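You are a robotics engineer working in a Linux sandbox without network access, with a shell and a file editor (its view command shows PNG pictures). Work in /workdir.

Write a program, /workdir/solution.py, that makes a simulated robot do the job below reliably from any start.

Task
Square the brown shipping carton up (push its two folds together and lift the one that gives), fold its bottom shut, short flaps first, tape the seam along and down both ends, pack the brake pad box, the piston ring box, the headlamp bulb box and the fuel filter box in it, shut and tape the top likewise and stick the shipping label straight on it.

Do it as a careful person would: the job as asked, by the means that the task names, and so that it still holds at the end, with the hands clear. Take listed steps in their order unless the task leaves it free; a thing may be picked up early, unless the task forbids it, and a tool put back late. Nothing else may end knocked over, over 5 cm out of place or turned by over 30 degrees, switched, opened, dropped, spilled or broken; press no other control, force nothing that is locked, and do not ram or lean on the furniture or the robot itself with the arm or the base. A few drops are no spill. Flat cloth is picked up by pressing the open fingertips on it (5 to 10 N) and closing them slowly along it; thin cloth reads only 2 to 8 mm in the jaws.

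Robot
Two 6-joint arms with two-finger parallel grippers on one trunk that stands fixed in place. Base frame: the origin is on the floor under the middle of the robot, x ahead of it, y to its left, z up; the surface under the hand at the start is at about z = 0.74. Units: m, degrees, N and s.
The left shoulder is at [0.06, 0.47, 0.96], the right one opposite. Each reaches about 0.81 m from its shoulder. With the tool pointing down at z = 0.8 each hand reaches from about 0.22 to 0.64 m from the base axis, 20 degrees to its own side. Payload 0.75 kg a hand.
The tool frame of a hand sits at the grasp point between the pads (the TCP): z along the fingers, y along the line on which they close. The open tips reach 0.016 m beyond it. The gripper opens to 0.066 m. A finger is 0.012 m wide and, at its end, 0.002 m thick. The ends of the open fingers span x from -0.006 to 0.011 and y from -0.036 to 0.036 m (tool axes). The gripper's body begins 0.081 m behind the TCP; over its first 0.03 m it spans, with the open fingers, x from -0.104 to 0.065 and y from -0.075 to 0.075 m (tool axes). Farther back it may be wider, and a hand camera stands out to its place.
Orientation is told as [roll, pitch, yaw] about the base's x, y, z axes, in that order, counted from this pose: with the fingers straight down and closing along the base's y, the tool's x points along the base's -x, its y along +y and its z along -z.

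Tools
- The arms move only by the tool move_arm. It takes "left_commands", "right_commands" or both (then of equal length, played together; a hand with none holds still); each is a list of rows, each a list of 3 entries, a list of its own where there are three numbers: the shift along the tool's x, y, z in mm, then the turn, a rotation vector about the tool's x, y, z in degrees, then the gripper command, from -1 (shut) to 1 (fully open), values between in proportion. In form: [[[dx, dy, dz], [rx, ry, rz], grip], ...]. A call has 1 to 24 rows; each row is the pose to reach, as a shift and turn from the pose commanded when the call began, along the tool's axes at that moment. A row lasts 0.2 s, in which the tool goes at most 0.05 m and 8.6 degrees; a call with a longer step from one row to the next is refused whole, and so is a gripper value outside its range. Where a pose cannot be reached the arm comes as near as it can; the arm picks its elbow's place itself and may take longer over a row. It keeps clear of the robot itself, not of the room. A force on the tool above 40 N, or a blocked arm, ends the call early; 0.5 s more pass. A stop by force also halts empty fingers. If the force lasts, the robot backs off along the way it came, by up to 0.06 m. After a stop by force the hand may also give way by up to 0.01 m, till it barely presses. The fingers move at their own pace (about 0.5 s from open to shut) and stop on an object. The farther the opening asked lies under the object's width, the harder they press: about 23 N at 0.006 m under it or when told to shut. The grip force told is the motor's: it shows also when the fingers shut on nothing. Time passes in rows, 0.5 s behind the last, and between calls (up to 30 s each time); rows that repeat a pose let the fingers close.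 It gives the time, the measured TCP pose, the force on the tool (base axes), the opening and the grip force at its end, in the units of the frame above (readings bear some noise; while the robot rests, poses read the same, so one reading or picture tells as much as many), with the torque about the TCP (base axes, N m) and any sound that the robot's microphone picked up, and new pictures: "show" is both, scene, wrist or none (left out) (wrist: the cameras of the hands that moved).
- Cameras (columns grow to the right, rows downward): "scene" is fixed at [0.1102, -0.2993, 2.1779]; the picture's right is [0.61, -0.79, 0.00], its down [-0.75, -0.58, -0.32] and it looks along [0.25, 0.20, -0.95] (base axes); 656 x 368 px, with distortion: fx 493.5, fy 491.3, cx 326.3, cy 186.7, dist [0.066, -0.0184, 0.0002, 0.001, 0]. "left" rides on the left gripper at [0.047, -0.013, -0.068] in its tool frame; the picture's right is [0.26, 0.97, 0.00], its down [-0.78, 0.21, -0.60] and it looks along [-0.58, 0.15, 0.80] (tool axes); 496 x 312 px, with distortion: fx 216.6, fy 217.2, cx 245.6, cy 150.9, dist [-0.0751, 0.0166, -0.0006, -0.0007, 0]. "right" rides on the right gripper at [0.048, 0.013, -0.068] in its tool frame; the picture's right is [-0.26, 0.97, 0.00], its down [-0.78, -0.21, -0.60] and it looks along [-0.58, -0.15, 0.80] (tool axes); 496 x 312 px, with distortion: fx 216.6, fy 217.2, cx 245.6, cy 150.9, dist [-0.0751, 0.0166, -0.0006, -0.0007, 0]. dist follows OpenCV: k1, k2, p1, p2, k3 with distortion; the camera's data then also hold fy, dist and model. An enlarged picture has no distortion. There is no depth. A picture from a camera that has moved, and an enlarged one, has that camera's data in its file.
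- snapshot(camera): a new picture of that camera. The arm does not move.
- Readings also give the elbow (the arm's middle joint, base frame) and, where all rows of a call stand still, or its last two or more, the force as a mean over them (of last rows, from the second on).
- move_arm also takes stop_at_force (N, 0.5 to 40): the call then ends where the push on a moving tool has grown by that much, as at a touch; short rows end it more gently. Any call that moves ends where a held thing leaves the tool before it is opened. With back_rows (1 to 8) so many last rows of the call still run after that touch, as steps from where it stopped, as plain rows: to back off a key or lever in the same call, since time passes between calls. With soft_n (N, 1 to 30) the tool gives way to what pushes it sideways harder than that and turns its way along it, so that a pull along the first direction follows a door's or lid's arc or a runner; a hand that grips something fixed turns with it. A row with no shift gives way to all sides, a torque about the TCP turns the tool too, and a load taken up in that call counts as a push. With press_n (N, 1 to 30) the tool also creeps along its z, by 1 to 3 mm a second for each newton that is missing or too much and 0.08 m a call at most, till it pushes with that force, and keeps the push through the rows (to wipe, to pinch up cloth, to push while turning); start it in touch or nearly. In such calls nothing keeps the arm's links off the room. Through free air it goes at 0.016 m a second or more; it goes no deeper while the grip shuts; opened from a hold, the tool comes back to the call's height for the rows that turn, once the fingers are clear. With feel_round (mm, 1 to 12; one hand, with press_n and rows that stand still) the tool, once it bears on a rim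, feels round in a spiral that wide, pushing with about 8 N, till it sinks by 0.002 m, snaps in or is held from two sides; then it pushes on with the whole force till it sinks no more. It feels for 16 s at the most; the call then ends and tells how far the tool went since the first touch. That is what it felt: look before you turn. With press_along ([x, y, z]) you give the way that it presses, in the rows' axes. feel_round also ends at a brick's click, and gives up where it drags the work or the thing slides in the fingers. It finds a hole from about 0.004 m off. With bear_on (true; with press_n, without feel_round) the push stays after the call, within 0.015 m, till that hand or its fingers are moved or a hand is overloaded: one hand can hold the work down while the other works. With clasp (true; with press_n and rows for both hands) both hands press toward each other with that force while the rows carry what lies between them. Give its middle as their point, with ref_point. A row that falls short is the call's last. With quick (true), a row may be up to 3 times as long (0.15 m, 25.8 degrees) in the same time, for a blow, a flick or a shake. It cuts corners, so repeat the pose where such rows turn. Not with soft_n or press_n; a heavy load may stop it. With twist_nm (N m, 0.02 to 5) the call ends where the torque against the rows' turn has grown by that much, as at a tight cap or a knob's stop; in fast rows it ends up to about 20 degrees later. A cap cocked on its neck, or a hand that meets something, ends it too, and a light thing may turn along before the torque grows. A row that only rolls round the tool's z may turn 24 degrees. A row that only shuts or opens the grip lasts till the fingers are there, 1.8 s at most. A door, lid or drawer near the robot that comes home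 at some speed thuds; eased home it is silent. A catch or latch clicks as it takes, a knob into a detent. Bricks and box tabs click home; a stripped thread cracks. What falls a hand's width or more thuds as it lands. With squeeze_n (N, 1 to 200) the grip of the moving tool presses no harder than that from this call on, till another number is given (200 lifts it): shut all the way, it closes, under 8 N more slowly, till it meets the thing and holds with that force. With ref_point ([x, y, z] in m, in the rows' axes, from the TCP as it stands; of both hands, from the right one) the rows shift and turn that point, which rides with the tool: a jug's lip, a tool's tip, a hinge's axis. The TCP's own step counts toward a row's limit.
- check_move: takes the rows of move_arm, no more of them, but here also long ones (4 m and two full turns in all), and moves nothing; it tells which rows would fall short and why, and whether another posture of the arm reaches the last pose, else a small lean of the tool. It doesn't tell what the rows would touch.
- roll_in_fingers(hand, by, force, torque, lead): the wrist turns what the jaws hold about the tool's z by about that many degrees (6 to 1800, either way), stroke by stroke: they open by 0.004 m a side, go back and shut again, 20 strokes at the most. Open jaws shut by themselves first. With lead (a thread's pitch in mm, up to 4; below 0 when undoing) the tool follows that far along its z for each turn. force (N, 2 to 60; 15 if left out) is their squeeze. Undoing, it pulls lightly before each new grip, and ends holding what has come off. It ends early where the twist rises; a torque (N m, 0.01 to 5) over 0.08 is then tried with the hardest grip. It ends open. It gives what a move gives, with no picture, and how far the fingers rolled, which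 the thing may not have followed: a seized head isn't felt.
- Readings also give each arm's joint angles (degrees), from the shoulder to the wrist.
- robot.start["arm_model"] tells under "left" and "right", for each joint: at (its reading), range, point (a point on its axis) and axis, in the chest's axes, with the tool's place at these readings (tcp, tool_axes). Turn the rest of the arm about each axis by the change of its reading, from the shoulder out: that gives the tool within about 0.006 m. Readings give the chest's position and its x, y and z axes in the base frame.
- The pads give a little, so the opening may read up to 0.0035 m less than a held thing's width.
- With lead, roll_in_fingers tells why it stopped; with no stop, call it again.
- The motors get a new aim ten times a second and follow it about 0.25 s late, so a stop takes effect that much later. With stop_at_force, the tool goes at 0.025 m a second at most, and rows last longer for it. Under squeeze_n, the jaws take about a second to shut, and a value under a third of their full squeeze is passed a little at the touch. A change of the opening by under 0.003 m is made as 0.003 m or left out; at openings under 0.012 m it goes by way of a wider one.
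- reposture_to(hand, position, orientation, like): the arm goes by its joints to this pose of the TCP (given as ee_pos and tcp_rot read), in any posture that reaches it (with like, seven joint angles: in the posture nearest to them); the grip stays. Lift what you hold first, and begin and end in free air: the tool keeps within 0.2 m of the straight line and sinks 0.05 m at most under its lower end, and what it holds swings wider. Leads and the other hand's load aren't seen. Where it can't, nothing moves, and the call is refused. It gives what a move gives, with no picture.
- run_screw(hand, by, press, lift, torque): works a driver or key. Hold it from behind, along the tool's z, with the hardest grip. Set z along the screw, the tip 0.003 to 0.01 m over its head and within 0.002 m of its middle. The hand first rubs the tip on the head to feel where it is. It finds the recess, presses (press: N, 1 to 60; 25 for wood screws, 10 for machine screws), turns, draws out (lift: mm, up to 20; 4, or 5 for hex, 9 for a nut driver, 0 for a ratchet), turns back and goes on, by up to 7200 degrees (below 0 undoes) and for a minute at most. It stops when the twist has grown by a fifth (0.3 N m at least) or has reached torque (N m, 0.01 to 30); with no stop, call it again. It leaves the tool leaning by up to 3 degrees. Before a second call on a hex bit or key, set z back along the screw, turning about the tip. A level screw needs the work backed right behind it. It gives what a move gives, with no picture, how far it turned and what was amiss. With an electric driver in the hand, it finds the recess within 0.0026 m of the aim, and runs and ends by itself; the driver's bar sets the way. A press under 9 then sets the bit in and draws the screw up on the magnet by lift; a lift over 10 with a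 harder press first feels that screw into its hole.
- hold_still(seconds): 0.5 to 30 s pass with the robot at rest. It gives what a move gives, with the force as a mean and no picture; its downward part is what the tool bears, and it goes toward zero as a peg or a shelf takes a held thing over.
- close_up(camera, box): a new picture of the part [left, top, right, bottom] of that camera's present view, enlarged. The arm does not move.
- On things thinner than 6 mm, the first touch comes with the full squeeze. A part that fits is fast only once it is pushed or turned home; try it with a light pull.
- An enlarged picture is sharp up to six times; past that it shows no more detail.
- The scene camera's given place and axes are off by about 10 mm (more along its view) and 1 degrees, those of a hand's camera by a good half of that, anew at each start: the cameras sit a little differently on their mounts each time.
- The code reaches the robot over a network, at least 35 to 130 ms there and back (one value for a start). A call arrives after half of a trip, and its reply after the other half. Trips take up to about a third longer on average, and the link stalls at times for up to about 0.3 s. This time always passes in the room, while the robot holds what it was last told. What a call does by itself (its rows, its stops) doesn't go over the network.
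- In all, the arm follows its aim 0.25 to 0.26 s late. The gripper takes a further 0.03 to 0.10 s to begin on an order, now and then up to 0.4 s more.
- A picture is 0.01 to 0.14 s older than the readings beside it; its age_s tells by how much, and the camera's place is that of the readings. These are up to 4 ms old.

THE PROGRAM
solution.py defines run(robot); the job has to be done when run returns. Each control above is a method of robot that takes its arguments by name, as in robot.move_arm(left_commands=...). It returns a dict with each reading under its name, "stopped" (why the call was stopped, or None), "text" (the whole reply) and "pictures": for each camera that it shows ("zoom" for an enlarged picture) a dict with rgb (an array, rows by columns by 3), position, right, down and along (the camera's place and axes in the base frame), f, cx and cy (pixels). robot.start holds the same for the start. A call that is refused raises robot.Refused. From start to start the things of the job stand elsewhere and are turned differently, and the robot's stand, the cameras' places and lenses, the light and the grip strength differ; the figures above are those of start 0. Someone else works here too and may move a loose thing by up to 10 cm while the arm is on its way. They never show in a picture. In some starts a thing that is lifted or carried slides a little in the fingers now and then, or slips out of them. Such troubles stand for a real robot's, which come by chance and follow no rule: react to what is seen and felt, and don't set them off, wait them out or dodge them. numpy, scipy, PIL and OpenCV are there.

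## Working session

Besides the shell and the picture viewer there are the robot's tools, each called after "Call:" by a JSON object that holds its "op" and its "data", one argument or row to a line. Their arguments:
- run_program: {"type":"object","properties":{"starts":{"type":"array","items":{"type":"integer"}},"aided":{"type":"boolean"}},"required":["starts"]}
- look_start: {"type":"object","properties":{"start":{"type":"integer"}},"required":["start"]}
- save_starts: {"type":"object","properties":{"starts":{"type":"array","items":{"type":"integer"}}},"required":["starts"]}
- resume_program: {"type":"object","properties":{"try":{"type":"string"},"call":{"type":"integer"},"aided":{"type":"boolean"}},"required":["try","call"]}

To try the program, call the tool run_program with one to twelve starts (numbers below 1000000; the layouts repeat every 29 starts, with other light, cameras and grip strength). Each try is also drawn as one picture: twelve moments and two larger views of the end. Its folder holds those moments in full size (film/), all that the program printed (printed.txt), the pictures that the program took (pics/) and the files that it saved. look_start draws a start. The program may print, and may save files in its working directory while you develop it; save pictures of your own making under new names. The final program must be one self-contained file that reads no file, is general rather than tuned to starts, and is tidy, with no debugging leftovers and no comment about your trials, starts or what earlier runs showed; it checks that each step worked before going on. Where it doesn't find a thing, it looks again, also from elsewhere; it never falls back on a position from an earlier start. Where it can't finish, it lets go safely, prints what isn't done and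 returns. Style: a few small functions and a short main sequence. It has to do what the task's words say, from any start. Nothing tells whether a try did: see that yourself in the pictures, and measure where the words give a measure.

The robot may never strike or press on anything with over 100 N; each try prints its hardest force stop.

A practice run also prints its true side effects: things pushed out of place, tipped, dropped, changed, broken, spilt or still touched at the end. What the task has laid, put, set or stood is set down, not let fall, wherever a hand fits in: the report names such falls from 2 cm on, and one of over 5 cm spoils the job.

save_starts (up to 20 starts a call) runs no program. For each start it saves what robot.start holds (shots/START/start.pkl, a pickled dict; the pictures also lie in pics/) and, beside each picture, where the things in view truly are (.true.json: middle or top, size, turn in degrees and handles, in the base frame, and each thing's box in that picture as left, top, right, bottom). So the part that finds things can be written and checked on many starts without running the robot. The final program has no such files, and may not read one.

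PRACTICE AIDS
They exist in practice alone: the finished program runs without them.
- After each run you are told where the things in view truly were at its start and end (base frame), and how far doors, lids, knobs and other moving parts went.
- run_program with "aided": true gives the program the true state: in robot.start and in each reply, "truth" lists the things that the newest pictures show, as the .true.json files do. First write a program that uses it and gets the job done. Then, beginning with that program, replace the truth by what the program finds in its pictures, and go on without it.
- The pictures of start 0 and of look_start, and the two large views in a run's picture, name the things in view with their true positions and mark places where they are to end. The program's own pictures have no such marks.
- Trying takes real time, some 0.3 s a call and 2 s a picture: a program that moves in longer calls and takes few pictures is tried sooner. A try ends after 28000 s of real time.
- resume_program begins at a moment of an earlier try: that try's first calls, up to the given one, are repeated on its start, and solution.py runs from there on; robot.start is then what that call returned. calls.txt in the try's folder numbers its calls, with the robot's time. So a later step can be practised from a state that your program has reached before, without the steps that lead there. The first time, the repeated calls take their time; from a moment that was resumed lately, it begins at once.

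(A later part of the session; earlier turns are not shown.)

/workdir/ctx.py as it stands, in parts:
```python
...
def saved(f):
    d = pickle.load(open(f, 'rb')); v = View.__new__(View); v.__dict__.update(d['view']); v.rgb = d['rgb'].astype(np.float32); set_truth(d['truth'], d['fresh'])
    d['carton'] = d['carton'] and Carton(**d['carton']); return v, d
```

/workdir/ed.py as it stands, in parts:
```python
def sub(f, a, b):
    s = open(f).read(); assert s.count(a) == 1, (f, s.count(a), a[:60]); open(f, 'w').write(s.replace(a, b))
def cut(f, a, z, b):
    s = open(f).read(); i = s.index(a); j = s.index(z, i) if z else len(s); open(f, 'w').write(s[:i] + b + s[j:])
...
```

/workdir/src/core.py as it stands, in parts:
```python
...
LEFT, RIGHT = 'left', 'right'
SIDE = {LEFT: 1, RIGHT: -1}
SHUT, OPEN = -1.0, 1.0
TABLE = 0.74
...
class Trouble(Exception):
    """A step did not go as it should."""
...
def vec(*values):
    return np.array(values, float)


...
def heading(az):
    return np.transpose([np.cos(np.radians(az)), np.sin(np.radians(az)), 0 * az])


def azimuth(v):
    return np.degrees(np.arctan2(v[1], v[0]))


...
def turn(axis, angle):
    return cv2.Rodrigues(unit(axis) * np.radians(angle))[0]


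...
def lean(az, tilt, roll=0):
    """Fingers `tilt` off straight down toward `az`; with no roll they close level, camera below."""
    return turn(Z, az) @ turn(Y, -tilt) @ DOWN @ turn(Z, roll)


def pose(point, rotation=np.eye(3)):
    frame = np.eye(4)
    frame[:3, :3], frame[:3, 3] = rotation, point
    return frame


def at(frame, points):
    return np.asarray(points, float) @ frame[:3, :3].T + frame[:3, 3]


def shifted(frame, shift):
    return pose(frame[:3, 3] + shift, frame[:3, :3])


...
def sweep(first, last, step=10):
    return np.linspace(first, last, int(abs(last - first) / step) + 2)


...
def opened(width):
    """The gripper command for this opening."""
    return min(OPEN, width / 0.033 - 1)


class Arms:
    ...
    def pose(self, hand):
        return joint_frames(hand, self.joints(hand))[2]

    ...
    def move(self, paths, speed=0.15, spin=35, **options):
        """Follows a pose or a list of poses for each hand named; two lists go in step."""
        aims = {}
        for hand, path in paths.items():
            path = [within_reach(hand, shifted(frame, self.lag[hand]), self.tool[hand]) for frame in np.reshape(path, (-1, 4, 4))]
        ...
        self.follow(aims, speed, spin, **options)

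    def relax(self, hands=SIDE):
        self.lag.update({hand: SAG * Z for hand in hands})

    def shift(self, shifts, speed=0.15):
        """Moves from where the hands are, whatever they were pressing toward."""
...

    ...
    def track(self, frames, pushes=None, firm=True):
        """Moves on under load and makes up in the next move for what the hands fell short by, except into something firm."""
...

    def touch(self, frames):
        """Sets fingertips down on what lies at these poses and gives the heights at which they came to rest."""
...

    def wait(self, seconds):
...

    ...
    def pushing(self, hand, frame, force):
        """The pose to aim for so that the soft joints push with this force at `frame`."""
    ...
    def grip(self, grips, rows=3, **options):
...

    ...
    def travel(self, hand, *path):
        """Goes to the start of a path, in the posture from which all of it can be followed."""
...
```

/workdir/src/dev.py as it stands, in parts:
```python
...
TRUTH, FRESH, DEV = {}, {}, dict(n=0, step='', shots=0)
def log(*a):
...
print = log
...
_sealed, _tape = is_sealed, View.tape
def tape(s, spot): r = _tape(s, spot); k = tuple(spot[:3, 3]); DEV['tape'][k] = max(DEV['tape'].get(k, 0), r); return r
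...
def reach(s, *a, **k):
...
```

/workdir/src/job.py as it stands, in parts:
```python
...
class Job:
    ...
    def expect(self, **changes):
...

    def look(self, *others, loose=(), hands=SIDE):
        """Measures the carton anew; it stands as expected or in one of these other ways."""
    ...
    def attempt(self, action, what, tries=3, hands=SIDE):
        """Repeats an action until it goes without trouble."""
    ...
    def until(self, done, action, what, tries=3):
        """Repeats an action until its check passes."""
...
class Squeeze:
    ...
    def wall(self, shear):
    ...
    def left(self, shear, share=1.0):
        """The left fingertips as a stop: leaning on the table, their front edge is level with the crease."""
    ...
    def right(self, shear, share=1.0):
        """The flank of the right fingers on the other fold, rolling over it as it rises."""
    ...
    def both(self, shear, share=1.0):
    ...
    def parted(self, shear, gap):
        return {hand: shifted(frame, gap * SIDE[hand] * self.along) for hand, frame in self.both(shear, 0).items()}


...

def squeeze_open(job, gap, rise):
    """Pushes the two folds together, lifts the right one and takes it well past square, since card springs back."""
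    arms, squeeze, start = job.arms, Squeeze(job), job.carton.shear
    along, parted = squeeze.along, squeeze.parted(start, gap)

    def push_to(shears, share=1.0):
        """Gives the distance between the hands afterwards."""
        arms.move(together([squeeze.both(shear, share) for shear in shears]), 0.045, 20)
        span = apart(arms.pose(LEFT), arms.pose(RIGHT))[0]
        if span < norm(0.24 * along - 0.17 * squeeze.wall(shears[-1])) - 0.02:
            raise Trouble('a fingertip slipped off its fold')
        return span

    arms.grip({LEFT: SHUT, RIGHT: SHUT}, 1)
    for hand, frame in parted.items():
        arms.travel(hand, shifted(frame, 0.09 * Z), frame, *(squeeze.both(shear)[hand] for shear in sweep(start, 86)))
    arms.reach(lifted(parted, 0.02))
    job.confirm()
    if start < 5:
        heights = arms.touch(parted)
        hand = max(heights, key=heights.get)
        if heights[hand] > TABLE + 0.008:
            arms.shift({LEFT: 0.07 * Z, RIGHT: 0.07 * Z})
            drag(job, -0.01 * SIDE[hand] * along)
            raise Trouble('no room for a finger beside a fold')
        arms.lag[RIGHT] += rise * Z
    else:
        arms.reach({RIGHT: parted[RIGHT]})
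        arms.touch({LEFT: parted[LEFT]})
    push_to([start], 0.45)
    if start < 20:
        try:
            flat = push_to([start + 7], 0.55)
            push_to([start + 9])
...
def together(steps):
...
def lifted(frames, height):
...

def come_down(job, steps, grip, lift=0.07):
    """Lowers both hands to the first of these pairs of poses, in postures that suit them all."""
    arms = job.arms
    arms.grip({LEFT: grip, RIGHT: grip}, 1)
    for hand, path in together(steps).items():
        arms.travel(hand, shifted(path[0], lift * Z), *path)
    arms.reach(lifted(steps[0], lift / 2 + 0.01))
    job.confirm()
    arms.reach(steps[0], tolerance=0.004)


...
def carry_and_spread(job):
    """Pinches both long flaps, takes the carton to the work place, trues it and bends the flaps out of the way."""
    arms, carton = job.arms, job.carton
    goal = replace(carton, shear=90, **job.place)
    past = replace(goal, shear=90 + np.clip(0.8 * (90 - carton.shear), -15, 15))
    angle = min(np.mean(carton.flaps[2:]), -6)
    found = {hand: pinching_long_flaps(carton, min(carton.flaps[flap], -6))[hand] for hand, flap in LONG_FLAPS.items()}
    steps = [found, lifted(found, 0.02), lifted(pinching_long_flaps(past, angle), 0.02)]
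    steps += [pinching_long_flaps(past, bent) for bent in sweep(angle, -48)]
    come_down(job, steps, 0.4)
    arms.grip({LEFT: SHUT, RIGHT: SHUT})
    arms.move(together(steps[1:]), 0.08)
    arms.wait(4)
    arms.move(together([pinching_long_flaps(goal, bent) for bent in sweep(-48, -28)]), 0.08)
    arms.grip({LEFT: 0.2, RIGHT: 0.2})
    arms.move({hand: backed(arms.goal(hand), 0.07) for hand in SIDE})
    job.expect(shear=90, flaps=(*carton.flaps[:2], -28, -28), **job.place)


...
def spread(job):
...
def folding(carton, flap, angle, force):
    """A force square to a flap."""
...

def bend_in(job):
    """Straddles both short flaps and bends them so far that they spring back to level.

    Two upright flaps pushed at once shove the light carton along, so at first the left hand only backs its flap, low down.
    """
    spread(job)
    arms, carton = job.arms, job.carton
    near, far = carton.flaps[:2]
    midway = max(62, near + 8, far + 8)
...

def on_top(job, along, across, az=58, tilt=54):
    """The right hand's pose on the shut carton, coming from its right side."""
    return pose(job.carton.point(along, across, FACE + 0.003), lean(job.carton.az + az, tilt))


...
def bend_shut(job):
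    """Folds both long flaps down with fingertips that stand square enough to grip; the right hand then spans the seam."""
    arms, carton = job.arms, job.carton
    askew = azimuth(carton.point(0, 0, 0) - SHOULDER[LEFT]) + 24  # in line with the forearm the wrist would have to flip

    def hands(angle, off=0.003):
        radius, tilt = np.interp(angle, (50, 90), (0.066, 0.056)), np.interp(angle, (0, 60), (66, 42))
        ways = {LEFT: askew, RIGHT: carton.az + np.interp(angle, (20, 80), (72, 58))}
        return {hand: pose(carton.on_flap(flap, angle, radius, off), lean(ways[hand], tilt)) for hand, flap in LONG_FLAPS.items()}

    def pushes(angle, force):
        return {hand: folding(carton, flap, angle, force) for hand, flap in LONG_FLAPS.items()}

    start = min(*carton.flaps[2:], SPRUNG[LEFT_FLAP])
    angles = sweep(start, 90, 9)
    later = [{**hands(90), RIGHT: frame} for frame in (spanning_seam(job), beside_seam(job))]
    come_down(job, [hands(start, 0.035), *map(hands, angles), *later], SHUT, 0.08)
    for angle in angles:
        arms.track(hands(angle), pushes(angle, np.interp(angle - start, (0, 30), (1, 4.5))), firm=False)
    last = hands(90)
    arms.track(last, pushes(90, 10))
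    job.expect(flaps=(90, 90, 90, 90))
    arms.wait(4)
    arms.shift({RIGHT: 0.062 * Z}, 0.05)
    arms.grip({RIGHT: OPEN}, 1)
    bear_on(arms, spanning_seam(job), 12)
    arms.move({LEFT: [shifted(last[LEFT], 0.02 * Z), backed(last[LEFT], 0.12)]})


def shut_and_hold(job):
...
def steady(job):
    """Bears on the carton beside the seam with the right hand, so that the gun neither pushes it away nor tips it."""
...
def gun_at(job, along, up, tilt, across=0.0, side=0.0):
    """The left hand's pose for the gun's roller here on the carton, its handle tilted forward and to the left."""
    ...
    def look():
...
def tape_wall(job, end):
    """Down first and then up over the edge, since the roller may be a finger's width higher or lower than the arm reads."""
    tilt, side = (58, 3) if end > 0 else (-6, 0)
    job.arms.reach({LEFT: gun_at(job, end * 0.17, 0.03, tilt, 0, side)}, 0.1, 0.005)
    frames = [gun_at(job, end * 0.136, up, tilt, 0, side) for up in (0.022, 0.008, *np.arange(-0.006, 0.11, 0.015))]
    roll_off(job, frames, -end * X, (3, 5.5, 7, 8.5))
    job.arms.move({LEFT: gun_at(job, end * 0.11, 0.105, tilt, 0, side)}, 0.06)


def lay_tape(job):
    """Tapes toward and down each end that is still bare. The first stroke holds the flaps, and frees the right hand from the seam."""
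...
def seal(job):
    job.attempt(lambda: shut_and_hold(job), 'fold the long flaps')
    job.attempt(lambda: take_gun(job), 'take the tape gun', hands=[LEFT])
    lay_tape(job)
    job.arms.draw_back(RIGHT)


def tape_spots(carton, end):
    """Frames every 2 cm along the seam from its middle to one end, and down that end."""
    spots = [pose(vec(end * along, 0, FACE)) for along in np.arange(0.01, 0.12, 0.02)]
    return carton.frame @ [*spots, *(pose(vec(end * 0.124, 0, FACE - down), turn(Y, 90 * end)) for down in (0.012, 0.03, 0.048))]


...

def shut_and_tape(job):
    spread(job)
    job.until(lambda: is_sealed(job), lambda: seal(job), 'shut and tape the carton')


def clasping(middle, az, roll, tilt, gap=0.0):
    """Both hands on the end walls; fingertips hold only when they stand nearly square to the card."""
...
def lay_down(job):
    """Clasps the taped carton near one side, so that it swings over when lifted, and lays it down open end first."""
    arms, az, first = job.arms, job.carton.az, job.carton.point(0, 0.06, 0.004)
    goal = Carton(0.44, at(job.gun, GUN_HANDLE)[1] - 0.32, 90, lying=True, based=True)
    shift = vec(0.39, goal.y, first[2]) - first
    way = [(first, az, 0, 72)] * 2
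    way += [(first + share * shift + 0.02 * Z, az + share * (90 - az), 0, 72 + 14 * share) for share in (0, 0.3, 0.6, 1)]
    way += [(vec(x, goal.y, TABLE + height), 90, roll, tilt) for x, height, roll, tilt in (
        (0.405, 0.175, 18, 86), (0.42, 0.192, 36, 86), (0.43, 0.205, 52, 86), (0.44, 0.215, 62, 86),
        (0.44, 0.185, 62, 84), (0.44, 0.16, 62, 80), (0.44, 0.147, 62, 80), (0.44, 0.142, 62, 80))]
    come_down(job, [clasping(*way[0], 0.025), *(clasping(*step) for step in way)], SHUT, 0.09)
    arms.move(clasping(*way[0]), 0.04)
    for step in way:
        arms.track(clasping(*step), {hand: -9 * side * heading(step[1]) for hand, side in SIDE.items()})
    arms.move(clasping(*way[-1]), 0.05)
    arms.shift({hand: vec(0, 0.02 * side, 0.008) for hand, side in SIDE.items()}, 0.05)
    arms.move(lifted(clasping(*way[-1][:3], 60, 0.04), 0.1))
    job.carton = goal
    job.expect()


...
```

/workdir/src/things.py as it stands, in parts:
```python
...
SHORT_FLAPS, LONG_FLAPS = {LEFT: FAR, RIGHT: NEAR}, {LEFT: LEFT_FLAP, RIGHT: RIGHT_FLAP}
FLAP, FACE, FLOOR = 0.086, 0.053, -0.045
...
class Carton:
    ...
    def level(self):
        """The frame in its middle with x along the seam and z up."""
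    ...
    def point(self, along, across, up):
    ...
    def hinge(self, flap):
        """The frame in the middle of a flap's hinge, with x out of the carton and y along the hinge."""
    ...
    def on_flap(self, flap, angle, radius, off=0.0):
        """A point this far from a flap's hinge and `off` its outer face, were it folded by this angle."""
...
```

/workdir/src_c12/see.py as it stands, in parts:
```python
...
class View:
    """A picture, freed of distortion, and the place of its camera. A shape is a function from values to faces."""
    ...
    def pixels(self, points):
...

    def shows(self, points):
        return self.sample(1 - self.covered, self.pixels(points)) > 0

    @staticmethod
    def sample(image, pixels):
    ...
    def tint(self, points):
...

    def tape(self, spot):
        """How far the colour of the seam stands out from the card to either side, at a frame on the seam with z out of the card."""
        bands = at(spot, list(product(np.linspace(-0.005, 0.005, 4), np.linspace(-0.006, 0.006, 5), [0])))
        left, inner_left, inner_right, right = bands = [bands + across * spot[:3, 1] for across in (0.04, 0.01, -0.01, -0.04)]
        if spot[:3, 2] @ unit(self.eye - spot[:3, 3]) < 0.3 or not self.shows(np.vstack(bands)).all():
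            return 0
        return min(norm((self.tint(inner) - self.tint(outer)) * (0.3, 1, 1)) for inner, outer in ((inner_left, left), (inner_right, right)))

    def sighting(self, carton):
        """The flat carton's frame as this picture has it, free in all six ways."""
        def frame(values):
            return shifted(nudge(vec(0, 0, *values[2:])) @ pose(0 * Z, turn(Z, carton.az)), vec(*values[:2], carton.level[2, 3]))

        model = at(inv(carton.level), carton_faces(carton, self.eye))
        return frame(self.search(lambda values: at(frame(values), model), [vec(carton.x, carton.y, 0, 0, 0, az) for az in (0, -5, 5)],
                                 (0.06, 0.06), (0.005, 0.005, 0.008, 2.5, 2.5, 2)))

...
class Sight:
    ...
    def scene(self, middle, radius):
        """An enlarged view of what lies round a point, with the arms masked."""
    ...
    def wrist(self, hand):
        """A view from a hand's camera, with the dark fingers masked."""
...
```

```bash
cd /workdir; cat src/dev.py; cat ed.py; cp -r src src_c13
```

```text
# ================================================================ development shim (not in the final program)
import sys, pickle, base64, builtins, traceback, time
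from PIL import Image
np.set_printoptions(precision=3, suppress=True, linewidth=220)
TRUTH, FRESH, DEV = {}, {}, dict(n=0, step='', shots=0)
def log(*a):
    with open('log.txt', 'a') as f: builtins.print(*a, file=f)
print = log

class Spy:
    """Wraps the robot: counts calls, keeps the truth, saves pictures."""
    def __init__(s, robot):
        s.robot, s.start, s.Refused = robot, dict(robot.start), robot.Refused; s.note(robot.start)
        if 'STATE' in globals(): s.start = {**s.hold_still(seconds=.5), 'pictures': {c: s.snapshot(camera=c)['pictures'][c] for c in (LEFT, RIGHT, SCENE)}}
    def note(s, r):
        if 'left_ee_pos' in r: DEV['last'] = {k: v for k, v in r.items() if k != 'pictures'}
        if r.get('truth') and r.get('pictures'):
            FRESH.clear(); FRESH.update({t['name'].replace('brown shipping carton ', ''): t for t in r['truth']}); TRUTH.update(FRESH)
        return r
    def __getattr__(s, name):
        def f(**k):
            DEV['n'] += 1
            try: r = s.note(getattr(s.robot, name)(**k))
            except s.Refused as e: log('   REFUSED', DEV['n'], name, str(e)[:300]); raise
            extra = [l for l in r.get('text', '').split('\n') if not l.startswith(('left_', 'right_', 'chest', 'time_s', 'stops so', 'left joints allow', 'right joints allow')) and l.strip()]
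            if extra and name not in ('snapshot', 'close_up') and not all(l.startswith('heard') for l in extra): log('   NOTE', DEV['n'], ' | '.join(extra)[:300])
            return r
        return f

def native():
    """Carton from the truth: frame (x to left wall, y to back wall, z to top), shear, flap angles."""
    s = TRUTH['left wall']['now']
    for k in ('back wall', 'right wall', 'left wall'):
        if k in FRESH: s = 180 - FRESH[k]['now'] if k == 'back wall' else FRESH[k]['now']
    e = vec(-np.cos(np.radians(s)), np.sin(np.radians(s)), 0); o = vec(e[1], -e[0], 0)
    mid = {'left': .12 * X + .002 * o, 'right': -.12 * X - .002 * o, 'back': .085 * e + .002 * Y, 'front': -.085 * e - .002 * Y}
    A, B = [], []
    for src in (FRESH, TRUTH):
        for w, p in mid.items():
            if w + ' wall' in src: A.append(p); B.append(src[w + ' wall']['centre'])
            for end, sg in (('top', 1), ('bottom', -1)):
                if f'{w} {end} flap' in src: A.append(p + sg * Z * (.047 if w in ('left', 'right') else .051)); B.append(src[f'{w} {end} flap']['pivot'])
        if len(A) >= 3 and np.linalg.svd(np.array(A) - np.mean(A, 0))[1][1] > .02: break
    A, B = np.array(A), np.array(B); DEV['stale'] = src is TRUTH
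    R = Rotation.align_vectors(B - B.mean(0), A - A.mean(0))[0].as_matrix()
    return pose(B.mean(0) - R @ A.mean(0), R), s

def true_carton(based, guess=None):
    N, s = native(); end = 'top' if based else 'bottom'
    lying = abs(N[2, 2]) < .7
    up = N[:3, 2] * (1 if based else -1)
    if not lying and up[2] < 0: end = 'bottom' if based else 'top'; up = -up
    sx = 1 if N[:3, 0] @ heading(60) > 0 else -1
    x = N[:3, 0] * sx; sy = 1 if np.cross(up, x) @ N[:3, 1] > 0 else -1
    names = ('right', 'left')[::sx] + ('front', 'back')[::sy]
    fl = tuple(TRUTH.get(f'{w} {end} flap', {}).get('now', 0) for w in names)
    DEV['flaps seen'] = np.array([f'{w} {end} flap' in FRESH for w in names])
    if guess is not None and not lying: fl = tuple(f if f'{w} {end} flap' in FRESH else g for f, g, w in zip(fl, guess.flaps, names))
    DEV['tilt'] = round(np.degrees(np.arcsin(abs(N[2, 2])) if lying else np.arccos(min(1, abs(N[2, 2])))), 1); DEV['z'] = N[2, 3].round(3)
    return Carton(N[0, 3], N[1, 3], azimuth(x), s if sx * sy < 0 else 180 - s, lying, based and end == 'top', fl)

def true_gun(y=Y):
    if 'red tape gun' not in TRUTH:
        t = TRUTH['shipping label']; L = pose(vec(*t['centre'][:2], .778), turn(Z, t['yaw'] + 90)); return L @ pose(vec(-.155, -.164, 0) - GUN_HANDLE)
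    t = TRUTH['red tape gun']; h = np.array(t['handles'][0]); d = unit(np.array(t['centre']) - h)
    z = unit(np.cross(d, y)); R = np.column_stack([d, np.cross(z, d), z]) @ turn(Z, -10.25)
    return pose(h - R @ GUN_HANDLE, R)

def show(c): return f'({c.x:.3f},{c.y:.3f}) az {c.az:.0f} sh {c.shear:.0f}{" lying" * bool(c.lying)}{" based" * bool(c.based)}' + (f' tilt {DEV.get("tilt")} z {DEV.get("z")}' if DEV.get('tilt', 0) > .5 else '') + (f' fl {np.round(c.flaps).astype(int)}' if max(abs(f - 90) for f in c.flaps) > 1.5 else '')

def inside_text(c):
    out = []
    for k in GOODS:
        if k in TRUTH and c.based:
            p = at(inv(c.frame), TRUTH[k]['centre'])
            if abs(p[0]) < .15 and abs(p[1]) < .12: out.append(f'{k.split()[-2]}{"" if k in FRESH else "?"} {(p * 1000).round().astype(int)} y{wrapped(TRUTH[k]["yaw"] - c.az, 180):.0f}' + (f' t{TRUTH[k]["tilt"]}' if TRUTH[k]['tilt'] else ''))
    return ' '.join(out)

def changed(t):
    t = t.replace('?', '').replace('-0', '0'); same = t == DEV.get('inside'); DEV['inside'] = t; return '' if same else t

def keep(view, tag):
    DEV['view'] = view
    if SAVE: pickle.dump(dict(rgb=view.rgb.astype(np.uint8), view={k: view.__dict__[k] for k in ('focal', 'centre', 'frame', 'covered')}, truth=dict(TRUTH), fresh=dict(FRESH),
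                              carton=DEV['job'].carton and vars(DEV['job'].carton), hands={h: DEV['job'].arms.pose(h) for h in SIDE}), open(f'{DEV["n"]:04d}_{DEV["step"]}_{tag}.pkl', 'wb'))
    return view
_scene, _wrist = Sight.scene, Sight.wrist
Sight.scene = lambda s, *a: keep(_scene(s, *a), 'scene')
Sight.wrist = lambda s, hand: keep(_wrist(s, hand), hand)
def refresh():
    if TRUTH: DEV['job'].arms.robot.snapshot(camera='scene')
    return bool(TRUTH)
def mm(v): return (np.array(v) * 1000).round().astype(int)
def versus(c):
    if not refresh(): return ''
    t = true_carton(c.based, c); e = vec(1000 * (c.x - t.x), 1000 * (c.y - t.y), wrapped(c.az - t.az, 180), c.shear - t.shear, *np.subtract(c.flaps, t.flaps) * DEV['flaps seen'] * (not t.lying))
    if DEV['stale']: return ''
    if DEV['step'] == 'survey': return '' if 'looked' in DEV else str(e[:3].round())
    if 'gauge' not in DEV and (not c.lying or c.shear == FLAT): DEV['gauge'] = e[:2]; return f'gauge {e[:3].round()}'
    if c.lying != t.lying or c.based != t.based or DEV['tilt'] > 4 or (abs(e - np.r_[DEV.get('gauge', e[:2]), [0] * 6]) > (7, 7, 3, 7, 12, 12, 12, 12)).any(): return '!! TRUE ' + show(t)
    return ''
_first = first_found
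def first_found(what, least, fits):
    ms = []
    def each():
        for f, m in fits: ms.append(round(m)); yield f, m
    try: f = _first(what, least, each())
    except Trouble: log(' ', DEV['n'], what, 'NOT FOUND', ms); raise
    if what == 'carton':
        DEV['tilt'] = 0; text = show(f); v = versus(f)
        key = vec(300 * f.x, 300 * f.y, f.az / 2, f.shear / 4, *np.divide(f.flaps, 5))
        if '!!' in v or 'gauge' in v or len(ms) > 1 or abs(key - DEV.get('looked', 999)).max() > 1.5: log(' ', DEV['n'], text, 'm', *ms, v); DEV['looked'] = key
    else:
        t = TRUTH and (true_gun() if what == 'tape gun' else true_label() if what == 'label' else what in TRUTH and pose(TRUTH[what]['centre'], turn(Z, TRUTH[what]['yaw'] + 90 * (what == 'spares board'))))
        o = GUN_HANDLE * (what == 'tape gun')
        if DEV['step'] == 'survey' or len(ms) > 1 or norm(at(f, o) - DEV.get(what, 9)) > .008 or not isinstance(t, np.ndarray) or norm((at(f, o) - at(t, o))[:2] - DEV.get('gauge', 0) / 1000) > .006: log(' ', DEV['n'], what, mm(at(f, o))[:2], f'{azimuth(f[:3, 0]):.0f} m', *ms, *(['err', mm(at(f, o) - at(t, o)), round(wrapped(azimuth(f[:3, 0]) - azimuth(t[:3, 0]), 180))] if isinstance(t, np.ndarray) else []))
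        DEV[what] = at(f, o)
    return f
def true_label(): t = TRUTH['shipping label']; return pose(t['centre'], turn(Z, t['yaw'] + 90))
_is_square = is_square
def is_square(job):
    r = _is_square(job)
    if job.carton.shear > 12: DEV['tilt'] = 0; log('   wrist', show(job.carton), versus(job.carton))
    return r
_take_hold = take_hold
def take_hold(job, *a):
    e = ''
    if refresh() and 'red tape gun' in FRESH:
        H = job.arms.pose(LEFT); T = true_gun(-H[:3, 1]); e = mm(T[:3, :3].T @ ((H @ inv(GUN_HELD) - T)[:3, 3] - (*DEV.get('gauge', vec(0, 0)) / 1000, 0)))
    aside, force = _take_hold(job, *a); DEV['held'] = DEV.get('held', '') + f' {e}{"" if not aside.any() else " ASIDE%+d" % (1000 * aside @ job.carton.frame[:3, 1])} f{force}'
    return aside, force
_lay = lay_tape
def lay_tape(job):
    DEV['held'] = ''
    try: _lay(job)
    finally: log('   held', DEV['held'])
_sealed, _tape = is_sealed, View.tape
def tape(s, spot): r = _tape(s, spot); k = tuple(spot[:3, 3]); DEV['tape'][k] = max(DEV['tape'].get(k, 0), r); return r
View.tape = tape
def is_sealed(job):
    DEV['tape'] = {}; r = _sealed(job)
    if DEV['tape']: log('   tape' if r else '   BARE tape', *(np.round([100 * DEV['tape'][tuple(p[:3, 3])] for p in tape_spots(job.carton, s)]).astype(int) for s in (1, -1)))
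    return r
_labelled = is_labelled
def is_labelled(job):
    r = _labelled(job)
    if refresh(): log('   labelled', r, label_extra(job.arms, true_carton(True)))
    return r
def named(f):
    def g(job, *a):
        before, DEV['step'] = DEV['step'], f.__name__
        try: return f(job, *a)
        finally: DEV['step'] = before
    return g
shut_and_hold, take_gun, lay_tape, put_gun_back, is_sealed, take_label = map(named, (shut_and_hold, take_gun, lay_tape, put_gun_back, is_sealed, take_label))
def see(job, tag, size=.2, up=.06):
    if 'DRY' not in globals(): Image.fromarray(_scene(job.sight, job.carton.level[:3, 3] + up * Z, size).rgb.astype(np.uint8)).save(f'{DEV["n"]:04d}_{DEV["step"]}_{tag}.png')

def probe(arms, tag=''):
    job = DEV['job']
    if 'DRY' in globals(): return
    arms.robot.snapshot(camera='scene'); c = true_carton(job.carton.based); S = inv(c.level); r = arms.reading
    hands = [f'{h[0].upper()} {(at(S, arms.pose(h)[:3, 3]) * 1000).round().astype(int)} F{(S[:3, :3] @ r[h + "_ft_force"]).round().astype(int)} g{arms.opening(h) * 1000:.0f}' for h in SIDE]
    now = show(c); same = now == DEV.get('shown'); DEV['shown'] = now
    hands = [t for h, t in zip(SIDE, hands) if DEV.get(h) is None or norm(DEV[h] - arms.pose(h)[:3, 3]) > .002]; DEV.update({h: arms.pose(h)[:3, 3] for h in SIDE})
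    if DEV['step'] == 'lay_tape': hands = []
    log(' ', DEV['n'], tag, *hands, '' if same else now, changed(inside_text(c)) if DEV['step'] == 'pack' else '', *([DEV['extra'](arms, c)] if DEV.get('extra') else []))

def gun_extra(arms, c):
    if arms.opening(LEFT) > .05 or arms.opening(LEFT) < .01 or 'red tape gun' not in FRESH: return ''
    G = inv(c.frame) @ true_gun(-arms.pose(LEFT)[:3, 1]); x = G[:3, 0]; H = inv(true_gun(-arms.pose(LEFT)[:3, 1])) @ arms.pose(LEFT)
    h = ' '.join(l[7:] for l in arms.reading['text'].splitlines() if l.startswith('heard'))
    E = at(inv(c.frame) @ arms.pose(LEFT), arms.tool[LEFT])
    return f'GUN {(G[:3, 3] * 1000).round().astype(int)} est {(E * 1000).round().astype(int)} lean {np.degrees(np.arctan2(-x[0], -x[2])):.0f} side {np.degrees(np.arcsin(-x[1])):.0f} piv {np.degrees(np.arctan2(H[0, 2], -H[2, 2])):.0f} tw {np.degrees(np.arcsin(H[1, 2])):.0f} F{(c.frame[:3, :3].T @ arms.reading["left_ft_force"]).round().astype(int)} d{(arms.aimed_joints(LEFT) - arms.joints(LEFT)).round().astype(int)} {h}'
def label_extra(arms, c):
    l = FRESH.get('shipping label')
    return l and f"LABEL {(at(inv(c.frame), l['centre']) * 1000).round().astype(int)} yaw {wrapped(l['yaw'] + 90 - c.az, 180):.0f} tilt {l['tilt']}"
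DEV['extra'] = lambda arms, c: (label_extra if 'label' in DEV['step'] else gun_extra)(arms, c)

_play = Arms.play
def play(s, rows, **o):
    if DEV['step'] not in VERBOSE or 'DRY' in globals(): return _play(s, rows, **o)
    n = len(next(iter(rows.values())))
    for k in range(0, n, CHUNK):
        try: _play(s, {h: f[k:k + CHUNK] for h, f in rows.items()}, **o)
        finally:
            if not DEV.get('quiet'): probe(s)
Arms.play = play
_reach = Arms.reach
def reach(s, *a, **k):
    DEV['quiet'] = True
    try: _reach(s, *a, **k)
    finally: DEV['quiet'] = False
    if DEV['step'] in VERBOSE: probe(s, 'reached')
Arms.reach = reach
_swing = Arms.swing
def swing(s, *a, **k):
    DEV['quiet'] = True
    try: _swing(s, *a, **k)
    finally: DEV['quiet'] = False
Arms.swing = swing

def run(robot):
    robot = Spy(robot); job = DEV['job'] = Job(robot); first = 0
    if 'STATE' in globals():
        st = min(pickle.loads(base64.b64decode(STATE)), key=lambda s: sum(norm(s['q'][h] - s['arms']['offsets'][h] - job.arms.joints(h)) for h in SIDE)); first = st['k']; DEV['n'] += st['n']; globals()['LAST'] = st['last']
        job.__dict__.update(st['job']); job.arms.__dict__.update(st['arms']); TRUTH.update({**st['truth'], **TRUTH})
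        if job.carton: job.carton = Carton(**job.carton); job.expect()
        job.bare = []; job.sight.__dict__.update(st['sight']); st['gauge'] is None or DEV.update(gauge=st['gauge'])
    for k, step in list(enumerate([s for _, s in STEPS] + [None]))[first:]:
        j = {a: b for a, b in job.__dict__.items() if a not in ('arms', 'sight', 'bare')}
        if job.carton: j['carton'] = dict(job.carton.__dict__)
        with open('state.pkl', 'ab') as f: pickle.dump(dict(k=k, n=DEV['n'], gauge=DEV.get('gauge'), job=j, truth=dict(TRUTH), q={h: job.arms.joints(h) for h in SIDE}, arms={a: b for a, b in job.arms.__dict__.items() if a not in ('robot', 'reading')}, sight={a: b for a, b in job.sight.__dict__.items() if a not in ('robot', 'arms', 'whole')}), f)
        if step is None or k > LAST: break
        DEV['step'] = step.__name__; log(f'== {k} {step.__name__} {DEV["n"]} t={job.arms.reading["time_s"]:.0f}')
        try: step(job)
        except Exception: log(traceback.format_exc()[-400:] if not isinstance(sys.exc_info()[1], Trouble) else f'FAILED {sys.exc_info()[1]}'); break
        if step is pack and refresh(): log('  ', inside_text(true_carton(True)))
        if k == 0: log('   offsets', *(job.arms.offsets[h].round(1) for h in SIDE))
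    log('== end call', DEV['n'], 't', job.arms.reading['time_s'])
def sub(f, a, b):
    s = open(f).read(); assert s.count(a) == 1, (f, s.count(a), a[:60]); open(f, 'w').write(s.replace(a, b))
def cut(f, a, z, b):
    s = open(f).read(); i = s.index(a); j = s.index(z, i) if z else len(s); open(f, 'w').write(s[:i] + b + s[j:])
C, J, S, T, D = ('/workdir/src/' + n + '.py' for n in ('core', 'job', 'see', 'things', 'dev'))
```

```bash
cd /workdir; cat > e1.py <<'EOF'
from ed import *
cut(J, "def bend_in(job):", "def on_top(job", '''def jaw_width(angle):
    return np.interp(angle, (62, 95), (0.042, 0.024))


def at_end(carton, hand, tilt, *spot):
    """A hand at a spot on its short flap, leaning in and closing along the seam."""
    flap = SHORT_FLAPS[hand]
    return pose(carton.on_flap(flap, *spot) + 0.008 * heading(carton.az + 90), lean(azimuth(-carton.hinge(flap)[:3, 0]), tilt, -90 * SIDE[hand]))


def bend_in(job):
    """Straddles both short flaps and bends them so far that they spring back to level.

    An upright flap would shove the light carton along, so it is first bent alone, with the other hand against the opposite wall.
    """
    def placed(hand, angle):
        if hand not in flaps:
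            return at_end(carton, hand, 40, 0, -0.02, np.interp(angle - start, (-14, 0), (0.03, 0.003)))
        state = replace(carton, shear=np.interp(angle, (5, 60), (carton.shear, 90)))
        tilt = np.interp(angle, (20, 60, 110, 150), (18, 26, 22, 6))
        return at_end(state, hand, tilt, angle, 0.06, 0.002) @ pose(-SIDE[hand] * jaw_width(angle) / 2 * Y)

    def push(hand, angle):
        force = np.interp(angle - flaps.get(hand, start), (-4, 12), (0, 4.5))
        return folding(carton, SHORT_FLAPS[hand], *((angle, force) if hand in flaps else (0, force * np.interp(angle, (20, 80), (1, 0)))))

    def hands(angle):
        return {hand: placed(hand, angle) for hand in SIDE}

    spread(job)
    arms, carton = job.arms, job.carton
    flaps = {hand: carton.flaps[SHORT_FLAPS[hand]] for hand in (RIGHT, LEFT)}
    flaps = next(({hand: angle} for hand, angle in flaps.items() if angle < 30), flaps)
    start, last = min(flaps.values()), 156 if len(flaps) == 2 else 108
    angles = (start, *sweep(start + 10, last, 15), last)
    arms.grip({hand: opened(jaw_width(start - 14)) if hand in flaps else SHUT for hand in SIDE}, 1)
    come_down(job, [*map(hands, (start - 14, *angles))])
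    for angle in angles:
        arms.grips.update({hand: opened(jaw_width(angle)) for hand in flaps})
        arms.track(hands(angle), {hand: push(hand, angle) for hand in SIDE}, firm=False)
    arms.wait(3.5)
    arms.relax()
    way = [{hand: placed(hand, angle if hand in flaps else start - 14) for hand in SIDE} for angle in sweep(last - 6, 95, 20)]
    arms.move(together([*way, lifted(way[-1], 0.13)]), 0.1)
    rests = {SHORT_FLAPS[hand]: 0.58 * last for hand in flaps}
    job.expect(flaps=tuple(rests.get(flap, angle) for flap, angle in enumerate(carton.flaps)))


def fold_short_flaps(job):
    job.until(lambda: min(job.look(loose=SHORT_FLAPS.values()).flaps[:2]) > 85, lambda: bend_in(job), 'fold the short flaps', tries=6)


''')
sub(J, "def come_down(job, steps, grip, lift=0.07):", "def come_down(job, steps, lift=0.07):")
sub(J, """    arms = job.arms
    arms.grip({LEFT: grip, RIGHT: grip}, 1)
    for hand, path in together""", """    arms = job.arms
    for hand, path in together""")
sub(J, "    come_down(job, steps, 0.4)\n", "    arms.grip({LEFT: 0.4, RIGHT: 0.4}, 1)\n    come_down(job, steps)\n")
sub(J, "    come_down(job, [hands(start, 0.035), *map(hands, angles), *later], SHUT, 0.08)", "    arms.grip({LEFT: SHUT, RIGHT: SHUT}, 1)\n    come_down(job, [hands(start, 0.035), *map(hands, angles), *later], 0.08)")
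sub(J, "    come_down(job, [clasping(*way[0], 0.025), *(clasping(*step) for step in way)], SHUT, 0.09)", "    arms.grip({LEFT: SHUT, RIGHT: SHUT}, 1)\n    come_down(job, [clasping(*way[0], 0.025), *(clasping(*step) for step in way)], 0.09)")

# landing beside the folds
sub(J, '''def squeeze_open(job, gap, rise):''', '''def land(arms, frames, along):
    """Sets the fingertips on the table beside the folds. One that lands high slides inward: off a board, or dragging the carton from under it."""
    for _ in range(4):
        heights = arms.touch(frames)
        hand = max(heights, key=heights.get)
        if heights[hand] < TABLE + 0.008:
            return
        inward = -SIDE[hand] * along
        slid = shifted(frames[hand], 0.009 * inward)
        arms.move({hand: arms.pushing(hand, slid, 4 * inward - 7 * Z)}, 0.02)
        if arms.pose(hand)[2, 3] < TABLE + 0.008:
            frames = {**frames, hand: slid}
        else:
            arms.reach({hand: [shifted(slid, 0.022 * Z), shifted(frames[hand], 0.022 * Z)]})
    raise Trouble('no room for a finger beside a fold')


def squeeze_open(job, gap, rise):''')
cut(J, "        heights = arms.touch(parted)\n", "        arms.lag[RIGHT] += rise * Z", "        land(arms, parted, along)\n")
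sub(J, "        return {hand: shifted(frame, gap * SIDE[hand] * self.along) for hand, frame in self.both(shear, 0).items()}",
       "        return {LEFT: shifted(self.left(shear, 0), (gap - 0.005) * self.along), RIGHT: shifted(self.right(shear, 0), -gap * self.along)}")

# taping
sub(J, '''    job.arms.reach({LEFT: gun_at(job, end * 0.17, 0.03, tilt, 0, side)}, 0.1, 0.005)
''', '''    job.arms.reach({LEFT: [gun_at(job, end * 0.17, 0.09, 10), gun_at(job, end * 0.17, 0.03, tilt, 0, side)]}, 0.1, 0.005)
''')
cut(J, "def lay_tape(job):", "    finally:", '''def lay_tape(job):
    """Makes the strokes that are still wanting. The first holds the flaps, and frees the right hand from the seam."""
    arms = job.arms
    try:
        for stroke, end in job.bare:
            stroke(job, end)
            job.expect(taped=True)
            if arms.grips[RIGHT] == OPEN:
                arms.shift({RIGHT: 0.04 * Z})
                steady(job)
''')
sub(J, "    job.attempt(lambda: shut_and_hold(job), 'fold the long flaps')\n", "    job.attempt(lambda: (steady if job.carton.taped else shut_and_hold)(job), 'hold the long flaps shut')\n")
cut(J, "def tape_spots(carton, end):", "def shut_and_tape(job):", '''def bare_strokes(job):
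    """Looks at the seam from above and at both ends from outside, every 2 cm, for strokes that have left a place bare."""
    carton = job.look()
    above = job.sight.scene(carton.point(0, 0, FACE), 0.2)
    for hand, end in SIDE.items():
        if not above.shows_tape(carton.frame @ pose(vec(end * along, 0, FACE)) for along in np.arange(0.01, 0.12, 0.02)):
            yield tape_top, end
        job.arms.grip({hand: OPEN}, 1)
        job.arms.travel(hand, pose(carton.point(end * 0.24, 0, FACE + 0.02), lean(carton.az + 90 + 90 * end, 0)))
        if not job.sight.wrist(hand).shows_tape(carton.frame @ pose(vec(end * 0.124, 0, FACE - down), turn(Y, 90 * end)) for down in (0.012, 0.03, 0.048)):
            yield tape_wall, end


def is_sealed(job):
    job.bare = [(stroke, end) for end in (1, -1) for stroke in (tape_top, tape_wall)]
    if job.carton.taped:
        job.expect(flaps=(90, 90, 90, 90))
        job.bare = list(bare_strokes(job))
        job.expect(taped=any((tape_top, end) not in job.bare for end in (1, -1)))
    return not job.bare


''')
cut(S, "    def tape(self, spot):", "    def sighting(", '''    def contrast(self, spot):
        """How far the colour of the seam stands out from the card to either side, at a frame on the seam with z out of the card."""
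        patch = at(spot, list(product(np.linspace(-0.005, 0.005, 4), np.linspace(-0.006, 0.006, 5), [0])))
        return min(norm((self.tint(patch + 0.01 * side) - self.tint(patch + 0.04 * side)) * (0.3, 1, 1)) for side in (spot[:3, 1], -spot[:3, 1]))

    def shows_tape(self, spots):
        return min(map(self.contrast, spots)) > 0.07

''')
sub(S, '''    def shows(self, points):
        return self.sample(1 - self.covered, self.pixels(points)) > 0

''', '')
cut(D, "_sealed, _tape = is_sealed, View.tape", "_labelled = is_labelled", '''_sealed, _shows = is_sealed, View.shows_tape
def shows_tape(s, spots): spots = list(spots); DEV['tape'].append(np.round([100 * s.contrast(p) for p in spots]).astype(int)); return _shows(s, spots)
View.shows_tape = shows_tape
def is_sealed(job):
    DEV['tape'] = []; r = _sealed(job)
    if DEV['tape']: log('   tape' if r else '   BARE tape', *DEV['tape'])
    return r
''')
EOF
python3 e1.py; grep -n "shows(" src/*.py; cat t14.py; ls runs/139_start{34,42,25}/*is_sealed*
```

```text
src/dev.py:140:def shows_tape(s, spots): spots = list(spots); DEV['tape'].append(np.round([100 * s.contrast(p) for p in spots]).astype(int)); return _shows(s, spots)
exec(open('ctx.py').read())
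ims = []
for f in sys.argv[1:]:
    f = glob.glob(f'runs/{f}*')[0]; v, d = saved(f); c = d['carton']; im = v.rgb.clip(0, 255).astype(np.uint8).copy(); im[v.covered > 0] = im[v.covered > 0] * .7 + np.array((0, 0, 70))
    vals = []
    for e in (1, -1):
        for s in tape_spots(c, e):
            t = _tape(v, s); vals.append(round(100 * t))
            for a in (-.04, -.01, .01, .04): cv2.circle(im, v.pixels(at(s, (0, a, 0))).round().astype(int).tolist(), 1, (0, 255, 0) if t > .07 else (255, 0, 0), -1)
    print(f[5:], vals); ims.append(cv2.resize(im, (496, 312)))
rows = [np.hstack(ims[i:i + 3] + [np.zeros_like(ims[0])] * (3 - len(ims[i:i + 3]))) for i in range(0, len(ims), 3)]
Image.fromarray(np.vstack(rows)).save('v/a.png')
runs/139_start25/0321_is_sealed_scene.pkl
runs/139_start25/0323_is_sealed_scene.pkl
runs/139_start25/0327_is_sealed_right.pkl
runs/139_start25/0331_is_sealed_left.pkl
runs/139_start25/0410_is_sealed_scene.pkl
runs/139_start25/0412_is_sealed_scene.pkl
runs/139_start25/0416_is_sealed_right.pkl
runs/139_start25/0420_is_sealed_left.pkl
runs/139_start25/0522_is_sealed_scene.pkl
runs/139_start25/0524_is_sealed_scene.pkl
runs/139_start25/0528_is_sealed_right.pkl
runs/139_start25/0532_is_sealed_left.pkl
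runs/139_start34/0537_is_sealed_scene.pkl
runs/139_start34/0539_is_sealed_scene.pkl
runs/139_start34/0545_is_sealed_right.pkl
runs/139_start34/0549_is_sealed_left.pkl
runs/139_start34/0699_is_sealed_scene.pkl
runs/139_start34/0701_is_sealed_scene.pkl
runs/139_start34/0705_is_sealed_right.pkl
runs/139_start34/0709_is_sealed_left.pkl
runs/139_start34/0818_is_sealed_scene.pkl
runs/139_start34/0820_is_sealed_scene.pkl
runs/139_start34/0824_is_sealed_right.pkl
runs/139_start34/0828_is_sealed_left.pkl
runs/139_start34/1255_is_sealed_scene.pkl
runs/139_start34/1257_is_sealed_scene.pkl
runs/139_start34/1263_is_sealed_right.pkl
runs/139_start34/1267_is_sealed_left.pkl
runs/139_start34/1365_is_sealed_scene.pkl
runs/139_start34/1367_is_sealed_scene.pkl
runs/139_start34/1371_is_sealed_right.pkl
runs/139_start34/1375_is_sealed_left.pkl
runs/139_start34/1474_is_sealed_scene.pkl
runs/139_start34/1476_is_sealed_scene.pkl
runs/139_start34/1480_is_sealed_right.pkl
runs/139_start34/1484_is_sealed_left.pkl
runs/139_start42/0325_is_sealed_scene.pkl
runs/139_start42/0327_is_sealed_scene.pkl
runs/139_start42/0333_is_sealed_right.pkl
runs/139_start42/0337_is_sealed_left.pkl
runs/139_start42/0447_is_sealed_scene.pkl
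runs/139_start42/0449_is_sealed_scene.pkl
runs/139_start42/0453_is_sealed_right.pkl
runs/139_start42/0457_is_sealed_left.pkl
runs/139_start42/0565_is_sealed_scene.pkl
runs/139_start42/0567_is_sealed_scene.pkl
runs/139_start42/0571_is_sealed_right.pkl
runs/139_start42/0575_is_sealed_left.pkl
```

```bash
cd /workdir; export OMP_NUM_THREADS=1; cat > t14.py <<'EOF'
exec(open('ctx.py').read())
for f in sys.argv[1:]:
    f = glob.glob(f'runs/{f}*')[0]; v, d = saved(f); c = d['carton']
    print(f[5:], [round(100 * v.contrast(c.frame @ pose(vec(a, 0, FACE)))) for a in np.arange(-.11, .12, .02)])
EOF
./b.py -r 139:34:1,139:56:1,139:28:4,139:44:4:5,139:25:5 -v bend_in,fold_short_flaps,lay_tape -s; python3 t14.py 139_start25/0323 139_start25/0412 139_start25/0524 139_start34/0539 139_start34/1257 139_start34/1476 139_start42/0327
```

```text
resume 139_start34 call 69
resume 139_start56 call 62
resume 139_start28 call 167
resume 139_start44 call 167
resume 139_start25 call 171
139_start25/0323_is_sealed_scene.pkl [32, 34, 34, 33, 30, 28, 23, 19, 14, 10, 8, 8]
139_start25/0412_is_sealed_scene.pkl [23, 25, 74, 73, 74, 73, 72, 40, 67, 53, 34, 7]
139_start25/0524_is_sealed_scene.pkl [30, 31, 74, 74, 74, 73, 72, 65, 64, 58, 40, 16]
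139_start34/0539_is_sealed_scene.pkl [19, 20, 20, 18, 15, 11, 8, 9, 14, 21, 27, 33]
139_start34/1257_is_sealed_scene.pkl [20, 23, 24, 23, 21, 19, 15, 11, 7, 8, 13, 20]
139_start34/1476_is_sealed_scene.pkl [21, 24, 24, 23, 21, 18, 15, 11, 7, 8, 14, 20]
139_start42/0327_is_sealed_scene.pkl [42, 44, 47, 49, 51, 53, 55, 56, 56, 58, 59, 60]
```

```bash
cd /workdir; export OMP_NUM_THREADS=1; cat > e1.py <<'EOF'
from ed import *
cut(J, "def bare_strokes(job):", "def is_sealed(job):", '''def shows_tape(spots, *views):
    """Glare can give tape the colour of card in one view."""
    return all(any(view.contrast(spot) > 0.07 for view in views) for spot in spots)


def bare_strokes(job):
    """Looks from above and from both ends, every 2 cm, for strokes that have left a place bare."""
    carton = job.look()
    above = job.sight.scene(carton.point(0, 0, FACE), 0.2)
    for hand, end in SIDE.items():
        job.arms.grip({hand: OPEN}, 1)
        job.arms.travel(hand, pose(carton.point(end * 0.24, 0, FACE + 0.05), lean(carton.az + 90 + 90 * end, 0)))
        view = job.sight.wrist(hand)
        if not shows_tape(carton.frame @ [pose(vec(end * along, 0, FACE)) for along in np.arange(0.01, 0.12, 0.02)], view, above):
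            yield tape_top, end
        if not shows_tape(carton.frame @ [pose(vec(end * 0.124, 0, FACE - down), turn(Y, 90 * end)) for down in (0.012, 0.03, 0.048)], view):
            yield tape_wall, end


''')
sub(S, '''    def shows_tape(self, spots):
        return min(map(self.contrast, spots)) > 0.07

''', '')
cut(D, "_sealed, _shows = is_sealed", "def is_sealed(job):\n    DEV['tape']", '''_sealed, _shows = is_sealed, shows_tape
def shows_tape(spots, *views): DEV['tape'].append(np.round([100 * max(v.contrast(p) for v in views) for p in spots]).astype(int)); return _shows(spots, *views)
''')
EOF
python3 e1.py; ./b.py -r 139:34:1,139:56:1,139:28:4,139:44:4:5,139:25:5 -v fold_short_flaps,lay_tape -s; python3 -m pyflakes solution.py 2>/dev/null | head
```

```text
resume 139_start34 call 69
resume 139_start56 call 62
resume 139_start28 call 167
resume 139_start44 call 167
resume 139_start25 call 171
```

Call:
{"op": "resume_program", "data": {
  "try": "139_start44",
  "call": 167,
  "aided": true
}}

```text
start 44: the program ran to its end; ended at 729 s after 358 calls; force stops 0; side effects: none; picture: runs/147_start44/film.png
truly, at the start (base frame, m): brake pad box middle [0.449, -0.461, 0.764], turned -91.0 degrees; brown shipping carton inside top [0.301, -0.066, 0.828], turned -87.0 degrees; piston ring box middle [0.349, -0.467, 0.76], turned -84.0 degrees; headlamp bulb box middle [0.458, -0.611, 0.769], turned -86.0 degrees; fuel filter box middle [0.358, -0.617, 0.768], turned -89.0 degrees; shipping label middle [0.468, 0.368, 0.824], turned -87.0 degrees; brown shipping carton left wall middle [0.344, -0.029, 0.749], turned to 2.0 degrees (shut 90.0, open 0.0); brown shipping carton left top flap middle [0.434, -0.025, 0.749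], turned to 0.0 degrees (shut 90.0, open 0.0); brown shipping carton left bottom flap middle [0.254, -0.033, 0.749], turned to 0.0 degrees (shut 90.0, open 0.0); brown shipping carton front top flap middle [0.439, -0.06, 0.742], turned to 0.0 degrees (shut 90.0, open 0.0); brown shipping carton front bottom flap middle [0.252, -0.069, 0.742], turned to 0.0 degrees (shut 90.0, open 0.0); brown shipping carton right bottom flap middle [0.266, -0.273, 0.745], turned to -0.0 degrees (shut 90.0, open 0.0); brown shipping carton back bottom flap middle [0.26, -0.238, 0.752], turned to 0.0 degrees (shut 90.0, open 0.0); red tape gun middle [0.415, 0.218, 0.778], turned 3.0 degrees; brown shipping carton back wall middle [0.354, -0.234, 0.752], turned to 178.0 degrees (shut 90.0, open 0.0); spares board middle [0.404, -0.549, 0.75], turned -177.0 degrees
truly, at the end (base frame, m): brown shipping carton middle [0.292, 0.028, 0.876], turned -142.0 degrees; brake pad box middle [0.449, -0.461, 0.764], turned -91.0 degrees; brown shipping carton inside top [0.346, -0.04, 0.921], turned -142.0 degrees; piston ring box middle [0.349, -0.467, 0.76], turned -84.0 degrees; headlamp bulb box middle [0.458, -0.611, 0.769], turned -86.0 degrees; fuel filter box middle [0.358, -0.617, 0.768], turned -89.0 degrees; shipping label middle [0.468, 0.368, 0.824], turned -87.0 degrees; brown shipping carton right wall middle [0.247, -0.117, 0.876], turned to 87.7 degrees (shut 90.0, open 0.0); brown shipping carton left wall middle [0.439, 0.033, 0.876], turned to 87.7 degrees (shut 90.0, open 0.0); brown shipping carton left bottom flap middle [0.404, 0.008, 0.922], turned to 91.0 degrees (shut 90.0, open 0.0); brown shipping carton right bottom flap middle [0.282, -0.092, 0.923], turned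 to 90.6 degrees (shut 90.0, open 0.0); brown shipping carton right top flap middle [0.247, -0.117, 0.787], turned to -0.0 degrees (shut 90.0, open 0.0); brown shipping carton left top flap middle [0.439, 0.033, 0.787], turned to 0.0 degrees (shut 90.0, open 0.0); brown shipping carton front bottom flap middle [0.319, -0.006, 0.927], turned to 90.1 degrees (shut 90.0, open 0.0); brown shipping carton back bottom flap middle [0.367, -0.078, 0.927], turned to 90.3 degrees (shut 90.0, open 0.0); red tape gun middle [0.421, 0.216, 0.778], turned 1.0 degrees
truly, parts that move: brown shipping carton left wall turns from 90 (shut) to 0 (open) degrees: 2 at the start, 2 to 92.9 on the way, 87.7 at the end; brown shipping carton left top flap turns from 90 (shut) to 0 (open) degrees: 0 at the start, 0 to 0 on the way, 0 at the end; brown shipping carton left bottom flap turns from 90 (shut) to 0 (open) degrees: 0 at the start, 0 to 152.6 on the way, 91 at the end; brown shipping carton front top flap turns from 90 (shut) to 0 (open) degrees: 0 at the start, 0 to 3.2 on the way, 0.4 at the end; brown shipping carton front bottom flap turns from 90 (shut) to 0 (open) degrees: 0 at the start, -23.8 to 90.3 on the way, 90.1 at the end; brown shipping carton right bottom flap turns from 90 (shut) to 0 (open) degrees: -0 at the start, -0.9 to 151.9 on the way, 90.6 at the end; brown shipping carton back bottom flap turns from 90 (shut) to 0 (open) degrees: 0 at the start, -22.8 to 90.3 on the way, 90.3 at the end; brown shipping carton back wall turns from 90 (shut) to 0 (open) degrees: 178 at the start, 87.1 to 178 on the way, 92.3 at the end
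```

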